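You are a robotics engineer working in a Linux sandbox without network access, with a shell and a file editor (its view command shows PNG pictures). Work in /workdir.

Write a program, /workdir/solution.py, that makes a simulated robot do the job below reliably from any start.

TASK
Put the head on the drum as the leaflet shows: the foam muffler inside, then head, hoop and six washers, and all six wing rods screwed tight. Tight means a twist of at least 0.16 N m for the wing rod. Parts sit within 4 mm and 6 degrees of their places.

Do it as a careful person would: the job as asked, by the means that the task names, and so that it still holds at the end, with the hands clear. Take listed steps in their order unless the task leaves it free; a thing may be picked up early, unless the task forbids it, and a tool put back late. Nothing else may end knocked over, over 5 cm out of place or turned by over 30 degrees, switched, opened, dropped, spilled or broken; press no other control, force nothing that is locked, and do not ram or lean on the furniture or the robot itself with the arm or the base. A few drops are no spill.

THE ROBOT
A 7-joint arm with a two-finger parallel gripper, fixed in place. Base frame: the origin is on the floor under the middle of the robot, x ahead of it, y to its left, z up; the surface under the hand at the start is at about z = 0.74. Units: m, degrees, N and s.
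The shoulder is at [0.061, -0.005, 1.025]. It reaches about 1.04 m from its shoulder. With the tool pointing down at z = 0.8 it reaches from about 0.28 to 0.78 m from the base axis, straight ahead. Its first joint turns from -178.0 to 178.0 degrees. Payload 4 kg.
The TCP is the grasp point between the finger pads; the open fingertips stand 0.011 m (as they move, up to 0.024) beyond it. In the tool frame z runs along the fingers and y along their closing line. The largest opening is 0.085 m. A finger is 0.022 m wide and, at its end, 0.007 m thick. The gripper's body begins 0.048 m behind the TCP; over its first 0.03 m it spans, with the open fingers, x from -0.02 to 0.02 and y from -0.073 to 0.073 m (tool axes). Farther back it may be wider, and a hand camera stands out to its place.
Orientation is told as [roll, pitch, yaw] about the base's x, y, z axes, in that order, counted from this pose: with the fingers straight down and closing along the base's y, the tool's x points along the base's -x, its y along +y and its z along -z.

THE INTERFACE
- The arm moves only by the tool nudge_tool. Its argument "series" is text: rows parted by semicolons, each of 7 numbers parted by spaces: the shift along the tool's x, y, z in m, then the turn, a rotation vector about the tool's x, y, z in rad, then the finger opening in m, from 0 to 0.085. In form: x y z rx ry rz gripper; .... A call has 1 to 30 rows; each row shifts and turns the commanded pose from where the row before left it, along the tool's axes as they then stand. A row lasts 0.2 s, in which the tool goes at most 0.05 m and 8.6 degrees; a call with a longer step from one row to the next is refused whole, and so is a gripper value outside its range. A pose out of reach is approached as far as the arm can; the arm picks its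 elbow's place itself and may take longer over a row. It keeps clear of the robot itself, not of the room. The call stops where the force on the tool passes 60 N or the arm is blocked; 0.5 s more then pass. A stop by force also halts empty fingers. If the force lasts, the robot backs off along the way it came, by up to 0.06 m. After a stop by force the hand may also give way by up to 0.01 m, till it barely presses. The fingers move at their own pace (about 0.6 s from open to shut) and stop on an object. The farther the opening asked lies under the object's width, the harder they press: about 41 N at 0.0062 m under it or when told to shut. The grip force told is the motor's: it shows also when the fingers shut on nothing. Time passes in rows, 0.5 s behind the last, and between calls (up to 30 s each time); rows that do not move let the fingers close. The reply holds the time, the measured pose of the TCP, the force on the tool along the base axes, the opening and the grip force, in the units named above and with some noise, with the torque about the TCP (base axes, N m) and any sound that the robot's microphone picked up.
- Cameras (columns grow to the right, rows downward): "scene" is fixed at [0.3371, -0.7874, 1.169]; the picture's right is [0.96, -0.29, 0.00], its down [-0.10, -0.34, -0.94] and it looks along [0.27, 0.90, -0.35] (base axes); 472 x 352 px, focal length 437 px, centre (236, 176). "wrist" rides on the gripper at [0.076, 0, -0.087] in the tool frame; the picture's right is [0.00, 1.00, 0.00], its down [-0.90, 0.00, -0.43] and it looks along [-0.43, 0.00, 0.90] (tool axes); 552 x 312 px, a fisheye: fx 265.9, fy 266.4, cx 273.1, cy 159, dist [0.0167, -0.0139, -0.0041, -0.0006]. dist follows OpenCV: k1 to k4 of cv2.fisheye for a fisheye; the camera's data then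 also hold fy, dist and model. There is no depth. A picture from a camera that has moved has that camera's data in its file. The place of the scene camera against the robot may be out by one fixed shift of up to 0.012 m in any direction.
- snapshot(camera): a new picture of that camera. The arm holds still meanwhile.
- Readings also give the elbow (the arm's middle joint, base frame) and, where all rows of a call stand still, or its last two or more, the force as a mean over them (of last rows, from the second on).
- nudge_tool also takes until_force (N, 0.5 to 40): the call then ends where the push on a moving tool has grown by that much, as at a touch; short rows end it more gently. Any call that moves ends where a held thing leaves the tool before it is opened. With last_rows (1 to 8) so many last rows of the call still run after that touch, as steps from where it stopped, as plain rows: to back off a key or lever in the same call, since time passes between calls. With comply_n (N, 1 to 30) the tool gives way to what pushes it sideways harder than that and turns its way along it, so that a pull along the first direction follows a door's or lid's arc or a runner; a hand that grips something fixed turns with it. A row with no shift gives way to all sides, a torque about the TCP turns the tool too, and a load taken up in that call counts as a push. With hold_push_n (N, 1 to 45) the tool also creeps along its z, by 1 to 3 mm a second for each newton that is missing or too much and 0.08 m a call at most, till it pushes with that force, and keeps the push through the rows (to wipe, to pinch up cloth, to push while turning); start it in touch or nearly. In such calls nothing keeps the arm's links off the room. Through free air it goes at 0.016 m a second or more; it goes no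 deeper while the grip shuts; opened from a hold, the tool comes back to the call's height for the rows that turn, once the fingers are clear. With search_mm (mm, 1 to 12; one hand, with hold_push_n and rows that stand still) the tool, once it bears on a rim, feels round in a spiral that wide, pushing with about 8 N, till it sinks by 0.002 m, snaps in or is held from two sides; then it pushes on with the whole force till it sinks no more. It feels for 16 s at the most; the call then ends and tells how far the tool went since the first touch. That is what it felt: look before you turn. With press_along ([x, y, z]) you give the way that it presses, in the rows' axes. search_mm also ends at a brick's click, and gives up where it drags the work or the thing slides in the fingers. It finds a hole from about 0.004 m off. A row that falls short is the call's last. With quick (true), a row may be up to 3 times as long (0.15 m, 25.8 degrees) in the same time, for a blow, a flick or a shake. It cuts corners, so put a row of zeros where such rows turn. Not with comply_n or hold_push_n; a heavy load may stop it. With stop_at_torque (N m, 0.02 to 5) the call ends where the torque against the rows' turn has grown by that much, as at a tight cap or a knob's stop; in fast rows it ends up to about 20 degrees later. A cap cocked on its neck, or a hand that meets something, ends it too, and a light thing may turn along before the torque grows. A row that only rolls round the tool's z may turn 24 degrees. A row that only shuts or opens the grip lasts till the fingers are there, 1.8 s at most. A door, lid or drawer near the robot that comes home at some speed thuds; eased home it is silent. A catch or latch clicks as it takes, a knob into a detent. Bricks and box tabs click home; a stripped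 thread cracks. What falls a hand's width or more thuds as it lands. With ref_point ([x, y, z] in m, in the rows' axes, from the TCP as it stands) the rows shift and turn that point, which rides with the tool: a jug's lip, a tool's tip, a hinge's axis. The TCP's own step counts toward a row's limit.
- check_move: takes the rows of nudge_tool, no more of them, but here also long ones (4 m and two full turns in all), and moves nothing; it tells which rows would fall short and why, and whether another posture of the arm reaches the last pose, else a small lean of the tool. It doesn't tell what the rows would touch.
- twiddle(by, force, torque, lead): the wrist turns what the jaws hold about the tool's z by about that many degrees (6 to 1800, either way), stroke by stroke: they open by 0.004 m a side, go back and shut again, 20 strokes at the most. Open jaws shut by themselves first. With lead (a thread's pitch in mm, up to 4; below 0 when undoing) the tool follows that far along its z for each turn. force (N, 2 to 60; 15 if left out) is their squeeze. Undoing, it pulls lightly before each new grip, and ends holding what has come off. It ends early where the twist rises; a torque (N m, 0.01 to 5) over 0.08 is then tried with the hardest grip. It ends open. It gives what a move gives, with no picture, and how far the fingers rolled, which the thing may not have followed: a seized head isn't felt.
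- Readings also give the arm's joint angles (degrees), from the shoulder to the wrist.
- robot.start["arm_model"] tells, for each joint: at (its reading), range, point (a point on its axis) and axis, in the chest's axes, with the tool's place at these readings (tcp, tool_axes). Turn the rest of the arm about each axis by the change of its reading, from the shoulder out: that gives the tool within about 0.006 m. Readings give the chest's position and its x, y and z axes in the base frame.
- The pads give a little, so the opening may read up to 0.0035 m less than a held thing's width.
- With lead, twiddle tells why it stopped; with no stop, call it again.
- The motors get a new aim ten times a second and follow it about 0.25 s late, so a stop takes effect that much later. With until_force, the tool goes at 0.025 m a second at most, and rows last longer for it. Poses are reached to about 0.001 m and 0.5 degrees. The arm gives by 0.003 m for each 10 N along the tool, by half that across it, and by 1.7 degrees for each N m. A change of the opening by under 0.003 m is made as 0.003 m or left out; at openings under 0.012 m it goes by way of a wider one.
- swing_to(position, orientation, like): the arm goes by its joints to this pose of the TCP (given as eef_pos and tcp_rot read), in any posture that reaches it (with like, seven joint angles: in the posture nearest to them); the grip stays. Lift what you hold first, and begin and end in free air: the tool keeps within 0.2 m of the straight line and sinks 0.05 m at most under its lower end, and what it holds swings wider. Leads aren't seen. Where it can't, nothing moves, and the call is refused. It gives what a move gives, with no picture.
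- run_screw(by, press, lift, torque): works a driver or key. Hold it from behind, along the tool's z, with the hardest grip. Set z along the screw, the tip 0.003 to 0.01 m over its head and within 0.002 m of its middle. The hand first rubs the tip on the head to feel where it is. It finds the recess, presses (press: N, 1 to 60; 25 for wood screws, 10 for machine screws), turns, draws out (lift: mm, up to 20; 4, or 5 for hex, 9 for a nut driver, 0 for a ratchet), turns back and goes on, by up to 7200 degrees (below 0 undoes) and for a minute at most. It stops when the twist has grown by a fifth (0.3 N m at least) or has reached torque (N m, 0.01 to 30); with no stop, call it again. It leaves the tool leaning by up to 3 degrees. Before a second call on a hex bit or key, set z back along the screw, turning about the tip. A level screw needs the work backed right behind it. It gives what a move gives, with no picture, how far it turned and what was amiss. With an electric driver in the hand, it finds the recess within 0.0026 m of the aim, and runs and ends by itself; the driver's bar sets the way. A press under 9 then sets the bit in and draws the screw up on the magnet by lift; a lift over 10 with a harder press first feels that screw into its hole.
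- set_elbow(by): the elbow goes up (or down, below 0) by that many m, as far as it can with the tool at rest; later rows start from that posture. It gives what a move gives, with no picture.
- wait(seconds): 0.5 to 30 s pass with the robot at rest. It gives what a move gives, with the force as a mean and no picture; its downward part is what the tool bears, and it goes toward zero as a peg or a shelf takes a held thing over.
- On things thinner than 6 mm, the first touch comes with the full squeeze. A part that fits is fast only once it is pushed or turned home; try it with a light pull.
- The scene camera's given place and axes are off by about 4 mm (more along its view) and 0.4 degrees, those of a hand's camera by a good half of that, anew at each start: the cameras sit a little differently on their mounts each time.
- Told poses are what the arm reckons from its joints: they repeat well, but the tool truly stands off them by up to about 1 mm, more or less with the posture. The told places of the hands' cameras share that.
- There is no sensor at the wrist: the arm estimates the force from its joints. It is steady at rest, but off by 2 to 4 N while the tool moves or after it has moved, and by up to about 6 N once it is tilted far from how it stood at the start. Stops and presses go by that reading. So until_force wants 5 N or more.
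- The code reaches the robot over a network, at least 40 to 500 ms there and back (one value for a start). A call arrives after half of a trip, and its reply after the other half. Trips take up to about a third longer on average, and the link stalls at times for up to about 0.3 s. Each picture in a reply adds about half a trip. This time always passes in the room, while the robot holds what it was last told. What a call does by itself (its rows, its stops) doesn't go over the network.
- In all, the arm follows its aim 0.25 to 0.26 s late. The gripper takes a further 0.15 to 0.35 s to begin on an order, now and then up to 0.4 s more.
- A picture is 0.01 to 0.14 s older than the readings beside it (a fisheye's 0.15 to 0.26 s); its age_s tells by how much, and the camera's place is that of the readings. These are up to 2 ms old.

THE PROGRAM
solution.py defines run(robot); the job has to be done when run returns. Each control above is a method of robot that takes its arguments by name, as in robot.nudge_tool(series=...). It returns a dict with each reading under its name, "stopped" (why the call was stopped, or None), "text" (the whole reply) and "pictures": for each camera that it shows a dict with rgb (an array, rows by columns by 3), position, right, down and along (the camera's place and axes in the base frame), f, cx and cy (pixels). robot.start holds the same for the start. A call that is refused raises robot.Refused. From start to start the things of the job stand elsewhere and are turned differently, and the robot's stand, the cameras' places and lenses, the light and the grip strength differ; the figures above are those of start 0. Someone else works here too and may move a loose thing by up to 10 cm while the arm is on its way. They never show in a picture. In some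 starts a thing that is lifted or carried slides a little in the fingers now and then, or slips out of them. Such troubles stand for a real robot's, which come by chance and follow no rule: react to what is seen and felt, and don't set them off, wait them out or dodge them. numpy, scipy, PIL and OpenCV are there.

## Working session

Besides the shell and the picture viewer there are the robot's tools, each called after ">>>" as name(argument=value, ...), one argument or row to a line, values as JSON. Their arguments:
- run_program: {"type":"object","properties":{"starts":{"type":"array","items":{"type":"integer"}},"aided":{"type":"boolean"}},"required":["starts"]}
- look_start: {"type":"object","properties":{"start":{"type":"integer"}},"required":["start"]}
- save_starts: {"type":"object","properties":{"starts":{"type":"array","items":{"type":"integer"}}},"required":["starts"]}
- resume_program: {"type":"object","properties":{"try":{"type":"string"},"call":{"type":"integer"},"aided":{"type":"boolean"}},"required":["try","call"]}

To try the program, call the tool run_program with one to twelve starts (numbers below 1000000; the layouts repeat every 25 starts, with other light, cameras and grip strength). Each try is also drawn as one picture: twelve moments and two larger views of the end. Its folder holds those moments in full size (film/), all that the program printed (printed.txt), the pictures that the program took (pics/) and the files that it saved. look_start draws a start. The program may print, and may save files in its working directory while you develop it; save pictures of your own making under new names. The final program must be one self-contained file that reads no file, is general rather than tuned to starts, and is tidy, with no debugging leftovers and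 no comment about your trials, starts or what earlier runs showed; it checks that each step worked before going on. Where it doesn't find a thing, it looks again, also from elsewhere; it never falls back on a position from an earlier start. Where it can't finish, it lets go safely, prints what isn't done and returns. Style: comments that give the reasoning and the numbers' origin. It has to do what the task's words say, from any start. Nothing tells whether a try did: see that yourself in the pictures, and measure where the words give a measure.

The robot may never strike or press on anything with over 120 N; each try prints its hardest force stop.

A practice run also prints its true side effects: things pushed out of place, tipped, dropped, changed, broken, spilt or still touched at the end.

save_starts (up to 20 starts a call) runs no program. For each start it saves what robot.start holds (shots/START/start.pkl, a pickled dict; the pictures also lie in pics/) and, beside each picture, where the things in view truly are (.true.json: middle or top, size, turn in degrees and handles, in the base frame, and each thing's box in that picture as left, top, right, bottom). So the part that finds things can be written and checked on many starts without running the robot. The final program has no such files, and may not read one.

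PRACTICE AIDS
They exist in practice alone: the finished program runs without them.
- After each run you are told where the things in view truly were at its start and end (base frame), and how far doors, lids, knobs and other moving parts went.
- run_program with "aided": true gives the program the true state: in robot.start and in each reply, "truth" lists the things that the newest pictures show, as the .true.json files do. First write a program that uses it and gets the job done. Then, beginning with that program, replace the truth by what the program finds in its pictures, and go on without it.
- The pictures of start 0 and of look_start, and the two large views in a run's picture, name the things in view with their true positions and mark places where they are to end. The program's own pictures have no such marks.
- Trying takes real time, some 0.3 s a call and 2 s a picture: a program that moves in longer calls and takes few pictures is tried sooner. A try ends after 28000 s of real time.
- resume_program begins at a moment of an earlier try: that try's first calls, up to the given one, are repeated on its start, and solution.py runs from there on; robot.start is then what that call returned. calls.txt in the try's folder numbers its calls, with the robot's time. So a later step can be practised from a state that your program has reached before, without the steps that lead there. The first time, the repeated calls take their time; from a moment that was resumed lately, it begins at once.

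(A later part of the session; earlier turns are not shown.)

```bash
cd /workdir && wc -l src/*.py exp/j1.py exp/hooks.py && cat exp/j1.py exp/hooks.py && cat tools/mk.sh tools/p.sh
```

```text
   177 src/a_core.py
   101 src/b_solid.py
   189 src/c_arm.py
   148 src/d_view.py
    60 src/e_board.py
   144 src/f_fit.py
   135 src/g_rods.py
   141 src/h_things.py
   183 src/i_plan.py
   213 src/j_bench.py
    91 src/k_hand.py
   136 src/l_rack.py
   251 src/m_parts.py
   191 src/n_fasten.py
    21 exp/j1.py
    59 exp/hooks.py
  2240 total
def run(robot):
    import traceback
    b=Bench(robot); hand=Hand(b); racking=Racking(hand); big=BigParts(hand,racking); fast=Fastening(hand,racking)
    def step(n): LOG('=====',n,'t',b.arm.reply['clock'],'cpu %.0f'%_t.process_time())
    try:
        b.find_the_board(); b.calibrate(); views=b.survey()
        pose=find_muffler(views,b.board,(-0.36,-0.4),(0.0,0.4))
        b.shell=b.locate(SHELL,b.shell[0]); home=b.shell[0]
        step('muffler'); big.muffler_in(pose and pose[0])
        step('head'); big.head_on()
        step('rack'); LOG('racked',racking.rack_all())
        step('draw'); b.shell=b.locate(SHELL,b.shell[0]); big.draw_drum()
        step('hoop'); big.hoop_on()
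        step('washers')
        for k in range(6): fast.washer_on(k)
        for k in (3,0,2,5,1,4): step('rod %d'%k); fast.rod_in(k)
        step('check')
        for k in (3,0,2,5,1,4): fast.rod_in(k)
        step('home'); big.push_drum_to(home); b.over(at(home,.83))
        step('DONE')
    except Exception: LOG(traceback.format_exc()); step('FAILED')

import pickle,time as _t
np.set_printoptions(precision=4, suppress=True, linewidth=200)
def LOG(*x):
    with open('log.txt','a') as f: print(*x,file=f)
def ST(a,tag=''):
    LOG('  ',tag,'| p',a.p,'err',((a.p-a.aim_p)*1000).round(1),'F',a.force,'op',a.opening,a.reply['grasp_force'],'q',a.q.round().astype(int),'t',a.reply['clock'], ('STOP '+a.stopped[:70]) if a.stopped else '', a.reply.get('sound',''))
NS=[0]; TRUTH=[]
def KEEP(b,rep):
    a=b.arm; NS[0]+=1
    pickle.dump(dict(pic=rep['pictures']['wrist'],p=a.p,R=a.R,q=a.q,truth=rep.get('truth'),opening=a.opening,mount=b.mount,gain=b.gain,
        board=b.board and (*b.board.origin[:2],b.board.yaw),shell=b.shell,head=b.head,hoop=b.hoop,muffler=b.muffler,t=a.reply['clock']),open('shot_%03d.pkl'%NS[0],'wb'))
    TRUTH.append(rep.get('truth') or [])
def TRUE(name,near=None,n=1):
    ts=[t for T in TRUTH[:-n-1:-1] for t in T if name in t['name']]
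    if not ts: return None
    return ts[0] if near is None else min(ts,key=lambda t:round(float(np.linalg.norm(np.array(t['centre'])-near)),3))
def SHOW(b,tag,rods=None):
    LOG(tag,'shot',NS[0],'t',b.arm.reply['clock'],'cpu %.0f'%_t.process_time())
    for rod in (b.rods if rods is None else rods)+REJ:
        c=rod.p+rod.axis*.0255; t=TRUE('rod',c,3 if rods is not None else 25)
        if any(rod is r for r in REJ) and rod.share<.3: continue
        LOG('     ','REJ' if any(rod is r for r in REJ) else 'rod',(b.board.local(c)*1000).round().astype(int),'hole',rod.hole,'tilt %.0f m %.0f s %.2f'%(angle(-rod.axis,UP),rod.merit,rod.share),
            t and 'err %s tilt %d yaw %.0f'%(((c-t['centre'])*1000).round(1),t['tilt'],wrap(bearing(rod.R[:,0])-t['yaw'],180)))
    REJ.clear()
REJ=[]
def REJECT(rod,ok):
    if not ok: REJ.append(rod)
def PLAN(rod,hold,k,pose):
    p,R=hold.tool_pose(*pose)
    LOG('PLAN w',hold.width,'lean %.0f theta %.0f cam %.1f'%(angle(hold.R[:,2],-UP),angle(hold.R[:,2],rod.axis),hold.R[:,0]@rod.axis),'way',hold.way.round(1),'inner',hold.inner_p,'hole',k,'heading %.0f'%(bearing(R[:,2])),'crowded'*int(hold.crowded),'cpu %.0f'%_t.process_time())
def TRUE_ROD(b,hold):
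    rod=Rod(*hold.thing_pose(b.arm.p,b.arm.R)); c=rod.p+rod.axis*.0255; t=TRUE('rod',c)
    if t: LOG('      in hand shot',NS[0],'true-model',((t['centre']-c)*1000).round(1),'tilt %d/%.0f'%(t['tilt'],angle(-rod.axis,UP)))
MID=dict(head=-.0065,hoop=.001,muffler=0,washer=-.0015,shell=-.021)
def CMP(name,p,R,n=1,period=60):
    c=p+MID[name]*(R[:,2] if name!='washer' else UP); t=TRUE(name,c,n)
    return t and 'true-model %s tilt %s/%.1f yaw %.1f'%(((t['centre']-c)*1000).round(1),t.get('tilt'),angle(R[:,2],UP),wrap(t.get('yaw',0)+90-bearing(R[:,0]),period))
def TRUE_HELD(b,hold,name,snap=True):
    if 'truth' not in b.robot.start: return
    if snap: b.picture()
    LOG('      in hand shot',NS[0],name,CMP(name,*hold.thing_pose(b.arm.p,b.arm.R)))
def ROUND(b,shape,pose,views):
    name={SHELL:'shell',HOOP:'hoop',HEAD:'head'}[shape]
    p,R,share=fit(views,shape,*pose,FREE,(4,3,2,2))
    LOG('  located',name,'shot',NS[0],b.board.local(pose[0]),CMP(name,*pose,2),'| free %.2f'%share,((p-pose[0])*1000).round(1),'tilt %.1f'%angle(R[:,2],UP))
def MUFF(b,pose): LOG('  muffler shot',NS[0],b.board.local(pose[0]),'off centre',((pose[0]-b.shell[0])*1000).round(1),CMP('muffler',*pose,3))
def EARLOG(b,k,ear,share,red,level):
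    t=TRUE('hoop'); e=None
    if t: e=min(np.array(t['centre'])+six()@turn(UP,t['yaw']+90).T,key=lambda e:np.linalg.norm(e-ear))
    w=TRUE('washer',ear)
    LOG('  ear',k,'shot',NS[0],'share %.2f'%share,'true-model',t and ((e-ear)*1000).round(1)[:2],'red',len(red),'washer-ear',[((w-ear)*1000).round(1)[:2] for w in level],w and np.linalg.norm(w['centre']-ear)<.03 and ('true',((w['centre']-ear)*1000).round(1),w['tilt']))
def WASHLOG(p): LOG('  washer shot',NS[0],CMP('washer',p,np.eye(3)))
def ROWS(a,route,end):
    q=a.kin.solve(*route[0][-1],end,1)
    if q is not None and np.abs(q-a.q).max()>30: LOG('   rows gave',a.q.round(),'plan',q.round())
M_=[0,0]
def MARK(a): M_[:]=a.reply['clock'],a.q
def SWUNG(a,end): LOG("   SWING %s -> %s %.0fs rows would give %s" % (M_[1].round(), a.q.round(), a.reply['clock'] - M_[0], end if end is None else end.round()))
#!/bin/bash
cd /workdir; cat src/*.py exp/hooks.py exp/$1.py > solution.py; python3 -m py_compile solution.py
#!/bin/bash
sed -E 's/ T \[[^]]*\]//; s/ +/ /g' /workdir/runs/$1/log.txt | cut -c1-${2:-220}
```

```bash
cd /workdir && cat src/a_core.py src/b_solid.py
```

```text
from contextlib import contextmanager
from functools import cached_property, lru_cache
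from itertools import islice

import cv2
import numpy as np
from scipy import ndimage
from scipy.optimize import least_squares, minimize
from scipy.spatial import cKDTree
from scipy.spatial.transform import Rotation

UP = np.array([0.0, 0.0, 1.0])
DOWN = np.diag([-1.0, 1.0, -1.0])      # tool axes at roll = pitch = yaw = 0
TABLE = 0.74
CAMERA = np.array([0.076, 0.0, -0.087])     # the hand's camera in the tool frame


class Failed(Exception):
    """A step could not be done."""


class Mishap(Failed):
    """A try at a step went wrong in a way that a fresh look and a new try may mend."""


def unit(v):
    v = np.asarray(v, float)
    return v / np.linalg.norm(v)


def turn(axis, degrees):
    return Rotation.from_rotvec(unit(axis) * np.radians(degrees)).as_matrix()


def heading(degrees):
    return np.array([np.cos(np.radians(degrees)), np.sin(np.radians(degrees)), 0.0])


def bearing(v):
    return float(np.degrees(np.arctan2(v[1], v[0])))


def wrap(degrees, period=360.0):
    return (degrees + period / 2) % period - period / 2


def angle(u, v):
    return float(np.degrees(np.arccos(np.clip(unit(u) @ unit(v), -1, 1))))


def turn_onto(u, v):
    """The least turn that takes one direction to the other."""
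    return turn(np.cross(u, v) + 1e-9, angle(u, v))


def turn_between(A, B):
    return float(np.degrees(np.arccos(np.clip((np.trace(A.T @ B) - 1) / 2, -1, 1))))


def at(p, z):
    return np.array([p[0], p[1], z])


def tool(yaw, lean=0.0, roll=0.0):
    """Tool axes: the fingers lean from straight down toward the heading yaw, and the
    camera (at roll 0) is behind them, looking that way too."""
    return turn(UP, yaw) @ turn([0, 1, 0], -lean) @ DOWN @ turn(UP, roll)


def frame(z, y):
    """Axes with the given z, and a y as near as can be to the given one."""
    z = unit(z)
    x = unit(np.cross(y, z))
    return np.column_stack([x, np.cross(z, x), z])


def tip_reach(opening):
    """How far the fingertips stand beyond the TCP. They swing on parallel links, 57.5 mm long,
    which gives the stated 11 mm when open and 24 mm when shut."""
    return np.sqrt(0.0575 ** 2 - (opening / 2 - 0.0055) ** 2) - 0.033


class Kinematics:
    """The arm's own model, used to choose postures that keep clear of the joint limits."""

    def __init__(self, start):
        model = start["arm_model"]
        chest = np.array(start["chest position"])
        self.zero = np.array(model["at"], float)
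        self.limit = np.array(model["range"], float)
        self.points = np.array(model["point"]) + chest
        self.axes = np.array([unit(a) for a in model["axis"]])
        self.cross = np.array([np.cross(np.eye(3), a) for a in self.axes])
        self.tcp = np.array(model["tcp"]) + chest
        self.tool_axes = Rotation.from_matrix(np.array(model["tool_axes"]).T).as_matrix()

    def forward(self, q):
        """TCP, tool axes, and the place and axis of every joint."""
        R, t = np.eye(3), np.zeros(3)
        points, axes = np.empty((7, 3)), np.empty((7, 3))
        for i, a in enumerate(np.radians(q - self.zero)):
            points[i], axes[i] = R @ self.points[i] + t, R @ self.axes[i]
            K = self.cross[i]
            R = R @ (np.eye(3) + np.sin(a) * K + (1 - np.cos(a)) * K @ K)
            t = points[i] - R @ self.points[i]
        return R @ self.tcp + t, R @ self.tool_axes, points, axes

    def solve(self, p, R, q, swivel=0.05):
        """Damped least squares from q; by default the elbow's swivel (joint 3) is nearly held."""
        q = np.array(q, float)
        weight = np.array([1, 1, swivel, 1, 1, 1, 1])
        for _ in range(40):
            here, axes_now, points, axes = self.forward(q)
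            error = np.r_[p - here, 0.3 * Rotation.from_matrix(R @ axes_now.T).as_rotvec()]
            size = np.linalg.norm(error)
            if size < 3e-4:
                return q
            J = np.vstack([np.cross(axes, here - points).T, 0.3 * axes.T]) * weight
            step = weight * (J.T @ np.linalg.solve(J @ J.T + 2e-4 * np.eye(6), error))
            q += np.degrees(step * min(1.0, 0.5 / np.abs(step).max()))
        return None

    def margin(self, q):
        """Degrees left to the nearest joint limit; a nearly straight elbow counts as one."""
        return min(np.min(q - self.limit[:, 0]), np.min(self.limit[:, 1] - q), q[3] - 12)

    def awkward(self, q):
        """How much a posture is to be avoided: near a limit, with the elbow swung out or low, or the
        wrist turned over or nearly straight."""
        return (3 * max(25 - self.margin(q), 0) + 0.8 * abs(q[2]) + 2 * max(q[1] - 80, 0)
                + 0.6 * max(abs(q[4]) - 90, 0) + 2 * max(20 - abs(q[5]), 0))

    def track(self, q, poses):
        """The posture that rows through these poses end in, for the arm follows them with the least
        motion of its joints; None if that runs into a limit."""
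        least = min(2, self.margin(q) - 1)
        for p, R in poses:
            q = self.solve(p, R, q, swivel=1)
            if q is None or self.margin(q) < least:
                return None
        return q

    def postures(self, p, R):
        """Elbow-up postures that reach the pose, with either bend of the wrist."""
        wrist = p - 0.31 * R[:, 2]
        found = []
        for swivel in (0, 25, -25, 55, -55):
            seed = [bearing(wrist - self.points[0]) + 0.5 * swivel, 40, swivel, 80, 0, 0, 0]
            q = self.aim_wrist(wrist, R, np.array(seed, float))
            q = None if q is None else self.solve(p, R, q)
            if q is None:
                continue
            for flip in (0, 1):
                other = wrap(q + flip * np.array([0, 0, 0, 0, 180, -2 * q[5], 180]))
                other = self.solve(p, R, other)
                if other is not None and self.margin(wrap(other)) > 0:
                    found.append(wrap(other))
        return found

    def aim_wrist(self, wrist, R, q):
        """A first guess: joints 1, 2 and 4 bring the wrist there, 5 to 7 give the orientation."""
        for _ in range(15):
            _, _, points, axes = self.forward(q)
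            error = wrist - points[5]
            if np.linalg.norm(error) < 0.004:
                break
            J = np.cross(axes[[0, 1, 3]], points[5] - points[[0, 1, 3]]).T
            step = J.T @ np.linalg.solve(J @ J.T + 1e-3 * np.eye(3), error)
            q[[0, 1, 3]] += np.degrees(step * min(1.0, 0.4 / np.abs(step).max()))
        else:
            if np.linalg.norm(error) > 0.02:
                return None
        _, straight, _, axes = self.forward(q)
        basis = frame(axes[4], axes[5])
        a, b, c = Rotation.from_matrix(basis.T @ R @ straight.T @ basis).as_euler("ZYZ", degrees=True)
        q[4:] = a, b, c * np.sign(axes[4] @ axes[6])
        return q


# ---------------------------------------------------------------------------- solids

class Box:
    def __init__(self, centre, axes, half):
        self.centre, self.axes, self.half = np.array(centre), axes, np.array(half)
        self.reach = np.linalg.norm(half)

    def distance(self, points):
        d = np.abs((points - self.centre) @ self.axes) - self.half
        return np.linalg.norm(np.maximum(d, 0), axis=-1) + np.minimum(d.max(-1), 0)

    def entry(self, eye, rays):
        """How far along each ray from the eye the box begins; 9 where the ray misses it."""
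        start, way = (eye - self.centre) @ self.axes, rays @ self.axes + 1e-12
        a, b = (-self.half - start) / way, (self.half - start) / way
        enter = np.minimum(a, b).max(-1)
        return np.where((enter < np.maximum(a, b).min(-1)) & (enter > 0), enter, 9.0)


class Cylinder:
    """From one end's middle to the other's; with a bore it is a tube."""

    def __init__(self, a, b, radius, bore=None):
        self.centre, self.axis = (a + b) / 2, unit(b - a)
        self.half, self.radius, self.bore = np.linalg.norm(b - a) / 2, radius, bore
        self.reach = np.hypot(self.half, radius)

    def distance(self, points):
        v = points - self.centre
        h = v @ self.axis
        r = np.sqrt(np.maximum((v * v).sum(-1) - h * h, 0))
        across = r - self.radius if self.bore is None else np.maximum(r - self.radius, self.bore - r)
        along = np.abs(h) - self.half
        return np.hypot(np.maximum(across, 0), np.maximum(along, 0)) + np.minimum(np.maximum(across, along), 0)

    def entry(self, eye, rays):
        """How far along each ray from the eye the cylinder begins; 9 where the ray misses it."""
        axes = frame(self.axis, [0.6, 0.7, 0.1])
        start, way = (eye - self.centre) @ axes, rays @ axes + 1e-12
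        flat = (way[..., :2] ** 2).sum(-1)
        nearest = -(way[..., :2] @ start[:2]) / flat
        chord = nearest ** 2 - (start[:2] @ start[:2] - self.radius ** 2) / flat
        a, b = (-self.half - start[2]) / way[..., 2], (self.half - start[2]) / way[..., 2]
        enter = np.maximum(nearest - np.sqrt(np.abs(chord)), np.minimum(a, b))
        leave = np.minimum(nearest + np.sqrt(np.abs(chord)), np.maximum(a, b))
        return np.where((chord > 0) & (enter < leave) & (enter > 0), enter, 9.0)


class Heap:
    """A shapeless thing, as a cloud of balls."""

    def __init__(self, points, radius):
        self.tree, self.radius, self.centre = cKDTree(points), radius, points.mean(0)
        self.reach = np.linalg.norm(points - self.centre, axis=1).max() + radius

    def distance(self, points):
        return np.minimum(self.tree.query(points, distance_upper_bound=0.08)[0], 0.08) - self.radius


def post(p, low, high, radius, bore=None):
    return Cylinder(at(p, low), at(p, high), radius, bore)


@lru_cache(None)
def hand_shape(opening):
    """The hand as balls (x, y, z, radius) in the tool frame. The fingertips are bare points of
    their surface; the rest, measured off pictures of the hand, is a little too big."""
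    tip, h = tip_reach(opening), opening / 2
    balls = []
    for back, thick in ((0, .007), (.004, .007), (.008, .007), (.013, .008), (.019, .009), (.026, .012),
                        (.0375, .020)):
        balls += [(x, side * y, tip - back, 0) for x in np.linspace(-.011, .011, 6)
                  for y in (h, h + thick) for side in (-1, 1)]
    for back, wide in ((.047, .031), (.059, .041), (.072, .052), (.087, .063), (.104, .063)):
        outer = min(h + wide, .075)
        balls += [(x, y, tip - back, .009) for x in (-.012, .012)
                  for y in np.linspace(.009 - outer, outer - .009, 7) if back > .06 or abs(y) > h + .008]
    balls += [(0, 0, z, .05) for z in np.arange(-.115, -.33, -.03)]
    balls += [(.078, y, -.095, .022) for y in (-.008, .008)] + [(.055, 0, -.115, .022)]
    balls += [(.055, y, -.175, .032) for y in (-.02, .02)]
    return np.array(balls)


TIP_CORNERS = [0, 1, 2, 3, 20, 21, 22, 23]      # among the hand's balls


def gaps(points, radii, solids):
    """The least gap between a group of balls (the last axis but one) and the table or the solids."""
    gap = (points[..., 2] - radii).min(-1) - TABLE
    low, high = points.reshape(-1, 3).min(0), points.reshape(-1, 3).max(0)
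    for solid in solids:
        if np.linalg.norm(solid.centre - np.clip(solid.centre, low, high)) < solid.reach + 0.08:
            gap = np.minimum(gap, (solid.distance(points) - radii).min(-1))
    return gap


def clearance(p, R, balls, solids):
    """The gap that balls riding with a tool at this pose, or at each of many poses, keep to the solids."""
    return gaps(p[..., None, :] + balls[:, :3] @ np.swapaxes(R, -1, -2), balls[:, 3], solids)
```

```bash
cd /workdir && cat src/c_arm.py src/k_hand.py
```

```text
# ---------------------------------------------------------------------------- the arm

class Arm:
    """Moves the tool to poses given in the base frame."""

    def __init__(self, robot):
        self.robot = robot
        self.kin = Kinematics(robot.start)
        self.read(robot.start)
        self.grip = min(self.opening, 0.085)
        self.load = np.zeros((0, 4))        # what the hand holds, as balls in the tool frame
        self.rebase()

    def read(self, reply):
        self.reply = reply
        self.p = np.array(reply["eef_pos"], float)
        self.R = Rotation.from_euler("xyz", reply["tcp_rot"], degrees=True).as_matrix() @ DOWN
        self.q = np.array(reply["joint angles"], float)
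        self.force = np.array(reply["wrist_force"], float)
        self.opening = reply["opening"]
        self.stopped = reply["stopped"]
        return reply

    def rebase(self):
        """Rows count from the commanded pose, which is not told: take the measured one for it."""
        self.aim_p, self.aim_R, self.samples = self.p, self.R, 1

    def refine(self, at_most=4):
        """In free air the arm comes to rest within about 0.7 mm of its commanded pose, now on this
        side and now on that, so a running mean of the readings finds that pose."""
        self.samples = min(self.samples + 1, at_most)
        spin = Rotation.from_matrix(self.aim_R.T @ self.R).as_rotvec()
        self.aim_p = self.aim_p + (self.p - self.aim_p) / self.samples
        self.aim_R = self.aim_R @ Rotation.from_rotvec(spin / self.samples).as_matrix()

    def send(self, rows, **options):
        for i in range(0, len(rows), 30):
            series = "; ".join(" ".join("%.6f" % x for x in row) for row in rows[i:i + 30])
            self.read(self.robot.nudge_tool(series=series, **options))
            if self.stopped:
                break

    def rows(self, poses, step=0.045, twist=8.0):
        """Straight legs through the poses, cut into rows of at most this step (m) and twist (degrees)."""
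        rows, p0, R0 = [], self.aim_p, self.aim_R
        for p, R in poses:
            shift, spin = p - p0, Rotation.from_matrix(R0.T @ R).as_rotvec()
            n = int(np.ceil(max(np.linalg.norm(shift) / step, np.degrees(np.linalg.norm(spin)) / twist, 1)))
            for i in range(n):
                axes = R0 @ Rotation.from_rotvec(spin * i / n).as_matrix()
                rows.append([*(axes.T @ shift / n), *(spin / n), self.grip])
            p0, R0 = p, R
        return rows

    def follow(self, poses, step=0.045, twist=8.0, **options):
        """Goes through the poses; True if nothing stopped it."""
        self.send(self.rows(poses, step, twist), **options)
        self.aim_p, self.aim_R = poses[-1]
        if self.stopped or "hold_push_n" in options:
            self.rebase()
        return not self.stopped

    def move(self, p, R=None, **options):
        return self.follow([(np.array(p, float), self.aim_R if R is None else R)], **options)

    def shift(self, by, **options):
        return self.move(self.aim_p + by, **options)

    def roll(self, degrees, advance=0.0, **options):
        """Turns about the tool's z, as fast as rows may, and goes so far along it."""
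        n = int(abs(degrees) / 23) + 1
        self.send([[0, 0, advance / n, 0, 0, np.radians(degrees) / n, self.grip]] * n, **options)
        self.aim_p, self.aim_R = self.aim_p + advance * self.aim_R[:, 2], self.aim_R @ turn(UP, degrees)
        if self.stopped:
            self.rebase()

    def rest(self, seconds=0.5):
        self.read(self.robot.wait(seconds=seconds))

    def set_grip(self, opening):
        self.grip = float(np.clip(opening, 0, 0.085))
        self.send([[0, 0, 0, 0, 0, 0, self.grip]])
        return self.opening

    def arrived(self):
        return np.linalg.norm(self.p - self.aim_p) < 0.004 and turn_between(self.R, self.aim_R) < 2.5

    def strain(self, q):
        return 0.2 * np.abs(q - self.q).max() + self.kin.awkward(q)

    def postures(self, p, R):
        """The postures that have a pose in comfortable reach, best first."""
        return sorted([q for q in self.kin.postures(p, R) if self.kin.margin(q) > 6], key=self.strain)

    def reaches(self, p, R):
        return bool(self.postures(p, R))

    def raised(self, p, R, q, height):
        """The pose lifted to that height, and drawn in toward the shoulder or pushed out from it if reach
        calls for that, with its posture."""
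        inward = unit(at(self.kin.points[1] - p, 0))
        for draw in sorted(np.arange(-0.1, 0.2, 0.02), key=abs):
            there = at(p, max(height, p[2])) + inward * draw
            posture = self.kin.solve(there, R, q)
            if posture is not None and self.kin.margin(posture) > min(3, self.kin.margin(q) - 1):
                return there, posture
        return p, q

    def sweep(self, first, last):
        """The poses that the tool takes when all joints go evenly from one posture to another."""
        poses = [self.kin.forward(first + (last - first) * t)[:2] for t in np.linspace(0, 1, 41)]
        step, twist = (0.03, 5.5) if len(self.load) else (0.042, 7.6)
        pace = np.cumsum([0] + [max(np.linalg.norm(p - o) / step, turn_between(R, O) / twist)
                                for (o, O), (p, R) in zip(poses, poses[1:])])
        marks = np.interp(np.linspace(0, pace[-1], int(pace[-1]) + 2), pace, np.linspace(0, 1, 41))
        return [self.kin.forward(first + (last - first) * t)[:2] for t in marks]

    def route(self, p, R, goal, solids, heights):
        """Up, across at the first of the heights that is clear of the solids, and down to a posture: the
        poses on the way and the posture over the goal. None if no height is clear."""
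        balls = np.vstack([hand_shape(round(max(self.grip, self.opening), 3)), self.load])
        for height in heights:
            up, first = self.raised(self.aim_p, self.aim_R, self.q, height)
            over, last = self.raised(p, R, goal, height)
            across = self.sweep(first, last)
            if clearance(*map(np.array, zip(*across)), balls, solids).min() > 0.015:
                return [(up, self.aim_R)] + across[1:-1] + [(over, R)], last
        return None

    def swing(self, p, R, goal):
        """Goes by the joints to the pose, in legs so short that the tool strays and sinks less than
        swing_to allows, for then it takes the straight way."""
        def direct(first, last):
            way = np.array([pose[0] for pose in self.sweep(first, last)])
            return min(way[0, 2], way[-1, 2]) - way[:, 2].min() < 0.03 and \
                np.linalg.norm(way - np.linspace(way[0], way[-1], len(way)), axis=1).max() < 0.12

        for legs in range(1, 9):
            stops = np.linspace(self.q, goal, legs + 1)
            if all(map(direct, stops, stops[1:])):
                break
        for q, (there, axes) in zip(stops[1:], [self.kin.forward(q)[:2] for q in stops[1:-1]] + [(p, R)]):
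            angles = Rotation.from_matrix(axes @ DOWN.T @ turn([0, 1, 0], 0.001)).as_euler("xyz", degrees=True)
            try:
                self.read(self.robot.swing_to(position=there.tolist(), orientation=angles.tolist(), like=q.tolist()))
            except self.robot.Refused as refusal:
                raise Mishap("the arm would not swing: %s" % refusal)
            self.aim_p, self.aim_R, self.samples = there, axes, 4
            self.report_trouble()

    def travel(self, p, R, solids):
        """Goes to a pose over the solids: by rows if they lead to a good posture, else by the slower swing."""
        p = np.array(p, float)
        lowest = max(p[2], self.aim_p[2])
        heights = [lowest] + [h for h in (0.87, 0.90, 0.93, 0.97, 1.01, 1.06, 1.12) if h > lowest + 0.01]
        goals = self.postures(p, R)
        for goal in goals[:4]:
            route = self.route(p, R, goal, solids, heights)
            end = route and self.kin.track(self.q, route[0] + [(p, R)])
            if end is not None and self.kin.awkward(end) < self.kin.awkward(goal) + 25:
                self.follow(route[0])
                self.report_trouble()
                ROWS(self, route, end)
                break
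            route = self.route(p, R, goal, solids, [max(lowest, 0.97)] + [h for h in heights[1:] if h > 0.97])
            if route:
                MARK(self)
                self.move(*route[0][0])
                self.report_trouble()
                self.swing(*route[0][-1], route[1])
                SWUNG(self, end)
                break
        else:
            raise Mishap("there is no way to a place" if goals else "a place is out of reach")
        self.refine()
        if np.linalg.norm(p - self.aim_p) > 1e-4:
            self.move(p, R)
            self.report_trouble()
            self.refine()
        if not self.arrived():
            self.rebase()
            raise Mishap("the arm fell short of a place")

    def report_trouble(self):
        if self.stopped:
            self.rebase()
            raise Mishap("the move was stopped: " + self.stopped)


# ---------------------------------------------------------------------------- taking and putting down

class Hand:
    """Takes things, lets go of them, and gets clear after a mishap."""

    def __init__(self, bench):
        self.bench, self.arm = bench, bench.arm
        self.hold = self.mishap_place = None

    def grip(self, hold):
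        """Comes in along the hold's way and shuts the fingers; a mishap if they don't find the thing."""
        arm, bench = self.arm, self.bench
        arm.grip = hold.opening
        bench.go(hold.p + hold.way * 0.05, hold.R)
        arm.move(hold.p + hold.way * 0.012, step=0.015, until_force=12)
        if not arm.stopped:
            arm.refine()
            # Heights are known to a millimetre or two, so a hold that reaches to the floor feels for it.
            floor = clearance(hold.p, hold.R, hand_shape(hold.width)[TIP_CORNERS], bench.board.solids)
            feel = floor < 0.002 and hold.way[2] > 0.5
            last = [(hold.p + UP * 0.003, hold.R), (hold.p - UP * (floor + 0.004), hold.R)] if feel else [(hold.p, hold.R)]
            arm.follow(last, step=0.002 if feel else 0.004, until_force=6 if feel else 9)
            ST(arm, 'down floor %.4f off %s' % (floor, (arm.p - hold.p).round(4)))
            if feel and arm.stopped:
                arm.shift(UP * (floor + tip_reach(hold.width) - tip_reach(hold.opening)))
        if np.linalg.norm(arm.p - hold.p) < 0.007:
            arm.set_grip(hold.squeeze)
            ST(arm, 'shut')
            if self.has(hold):
                self.hold, arm.load = hold, hold.load()
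                return
        self.let_go(hold.opening, hold.way)
        raise Mishap("the fingers missed a thing")

    def has(self, hold):
        arm = self.arm
        if hold.squeeze > 0.02:     # foam yields to the opening asked, and shows only by its force
            return arm.reply["grasp_force"] > 1.5
        return arm.opening > 0.0015 and abs(arm.opening - hold.width) < 0.004

    def take(self, hold, lift=0.07):
        """Grips a thing and lifts it."""
        arm = self.arm
        self.grip(hold)
        out = hold.p + (hold.way if hold.way[2] > 0.5 else UP) * 0.05
        arm.follow([(out, hold.R), (out + UP * (lift - 0.05), hold.R)], step=0.012)
        ST(arm, 'lifted')
        arm.report_trouble()
        if not self.has(hold):
            raise Mishap("a thing slipped from the fingers")

    def let_go(self, opening, way=UP):
        arm = self.arm
        arm.set_grip(opening)
        self.hold, arm.load = None, np.zeros((0, 4))
        arm.shift(way * 0.05, step=0.012)

    def lay_down(self, pose, opening=None):
        """Brings the held thing down to a pose, or as far as it goes, and lets go."""
        p, R = self.hold.tool_pose(*pose)
        self.bench.go(p + UP * 0.03, R)
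        self.arm.move(p, step=0.005, until_force=6)
        self.let_go(opening or self.hold.opening)

    def get_clear(self):
        """Puts back what is still in the fingers, and lifts the hand."""
        arm, hold = self.arm, self.hold
        arm.rest()
        arm.rebase()
        if hold is not None and self.has(hold):
            try:
                self.bench.go(hold.p + UP * 0.06, hold.R)
                arm.move(hold.p - UP * 0.002, step=0.005, until_force=6)
            except Failed:
                arm.move(at(arm.p, TABLE), step=0.005, until_force=6)
            self.let_go(hold.opening, hold.way)
        self.hold, arm.load = None, np.zeros((0, 4))
        arm.set_grip(max(arm.opening + 0.006, 0.03))
        arm.move(arm.raised(arm.p, arm.R, arm.q, 0.93)[0], step=0.02)

    @contextmanager
    def mending(self):
        """Runs one try at a step, and gets clear if it ends in a mishap."""
        try:
            yield
        except Mishap as mishap:
            LOG('MISHAP', mishap, 't', self.arm.reply['clock'])
            self.mishap_place = self.hold.thing_pose(self.arm.p, self.arm.R)[0] if self.hold else self.arm.p
            self.get_clear()
```

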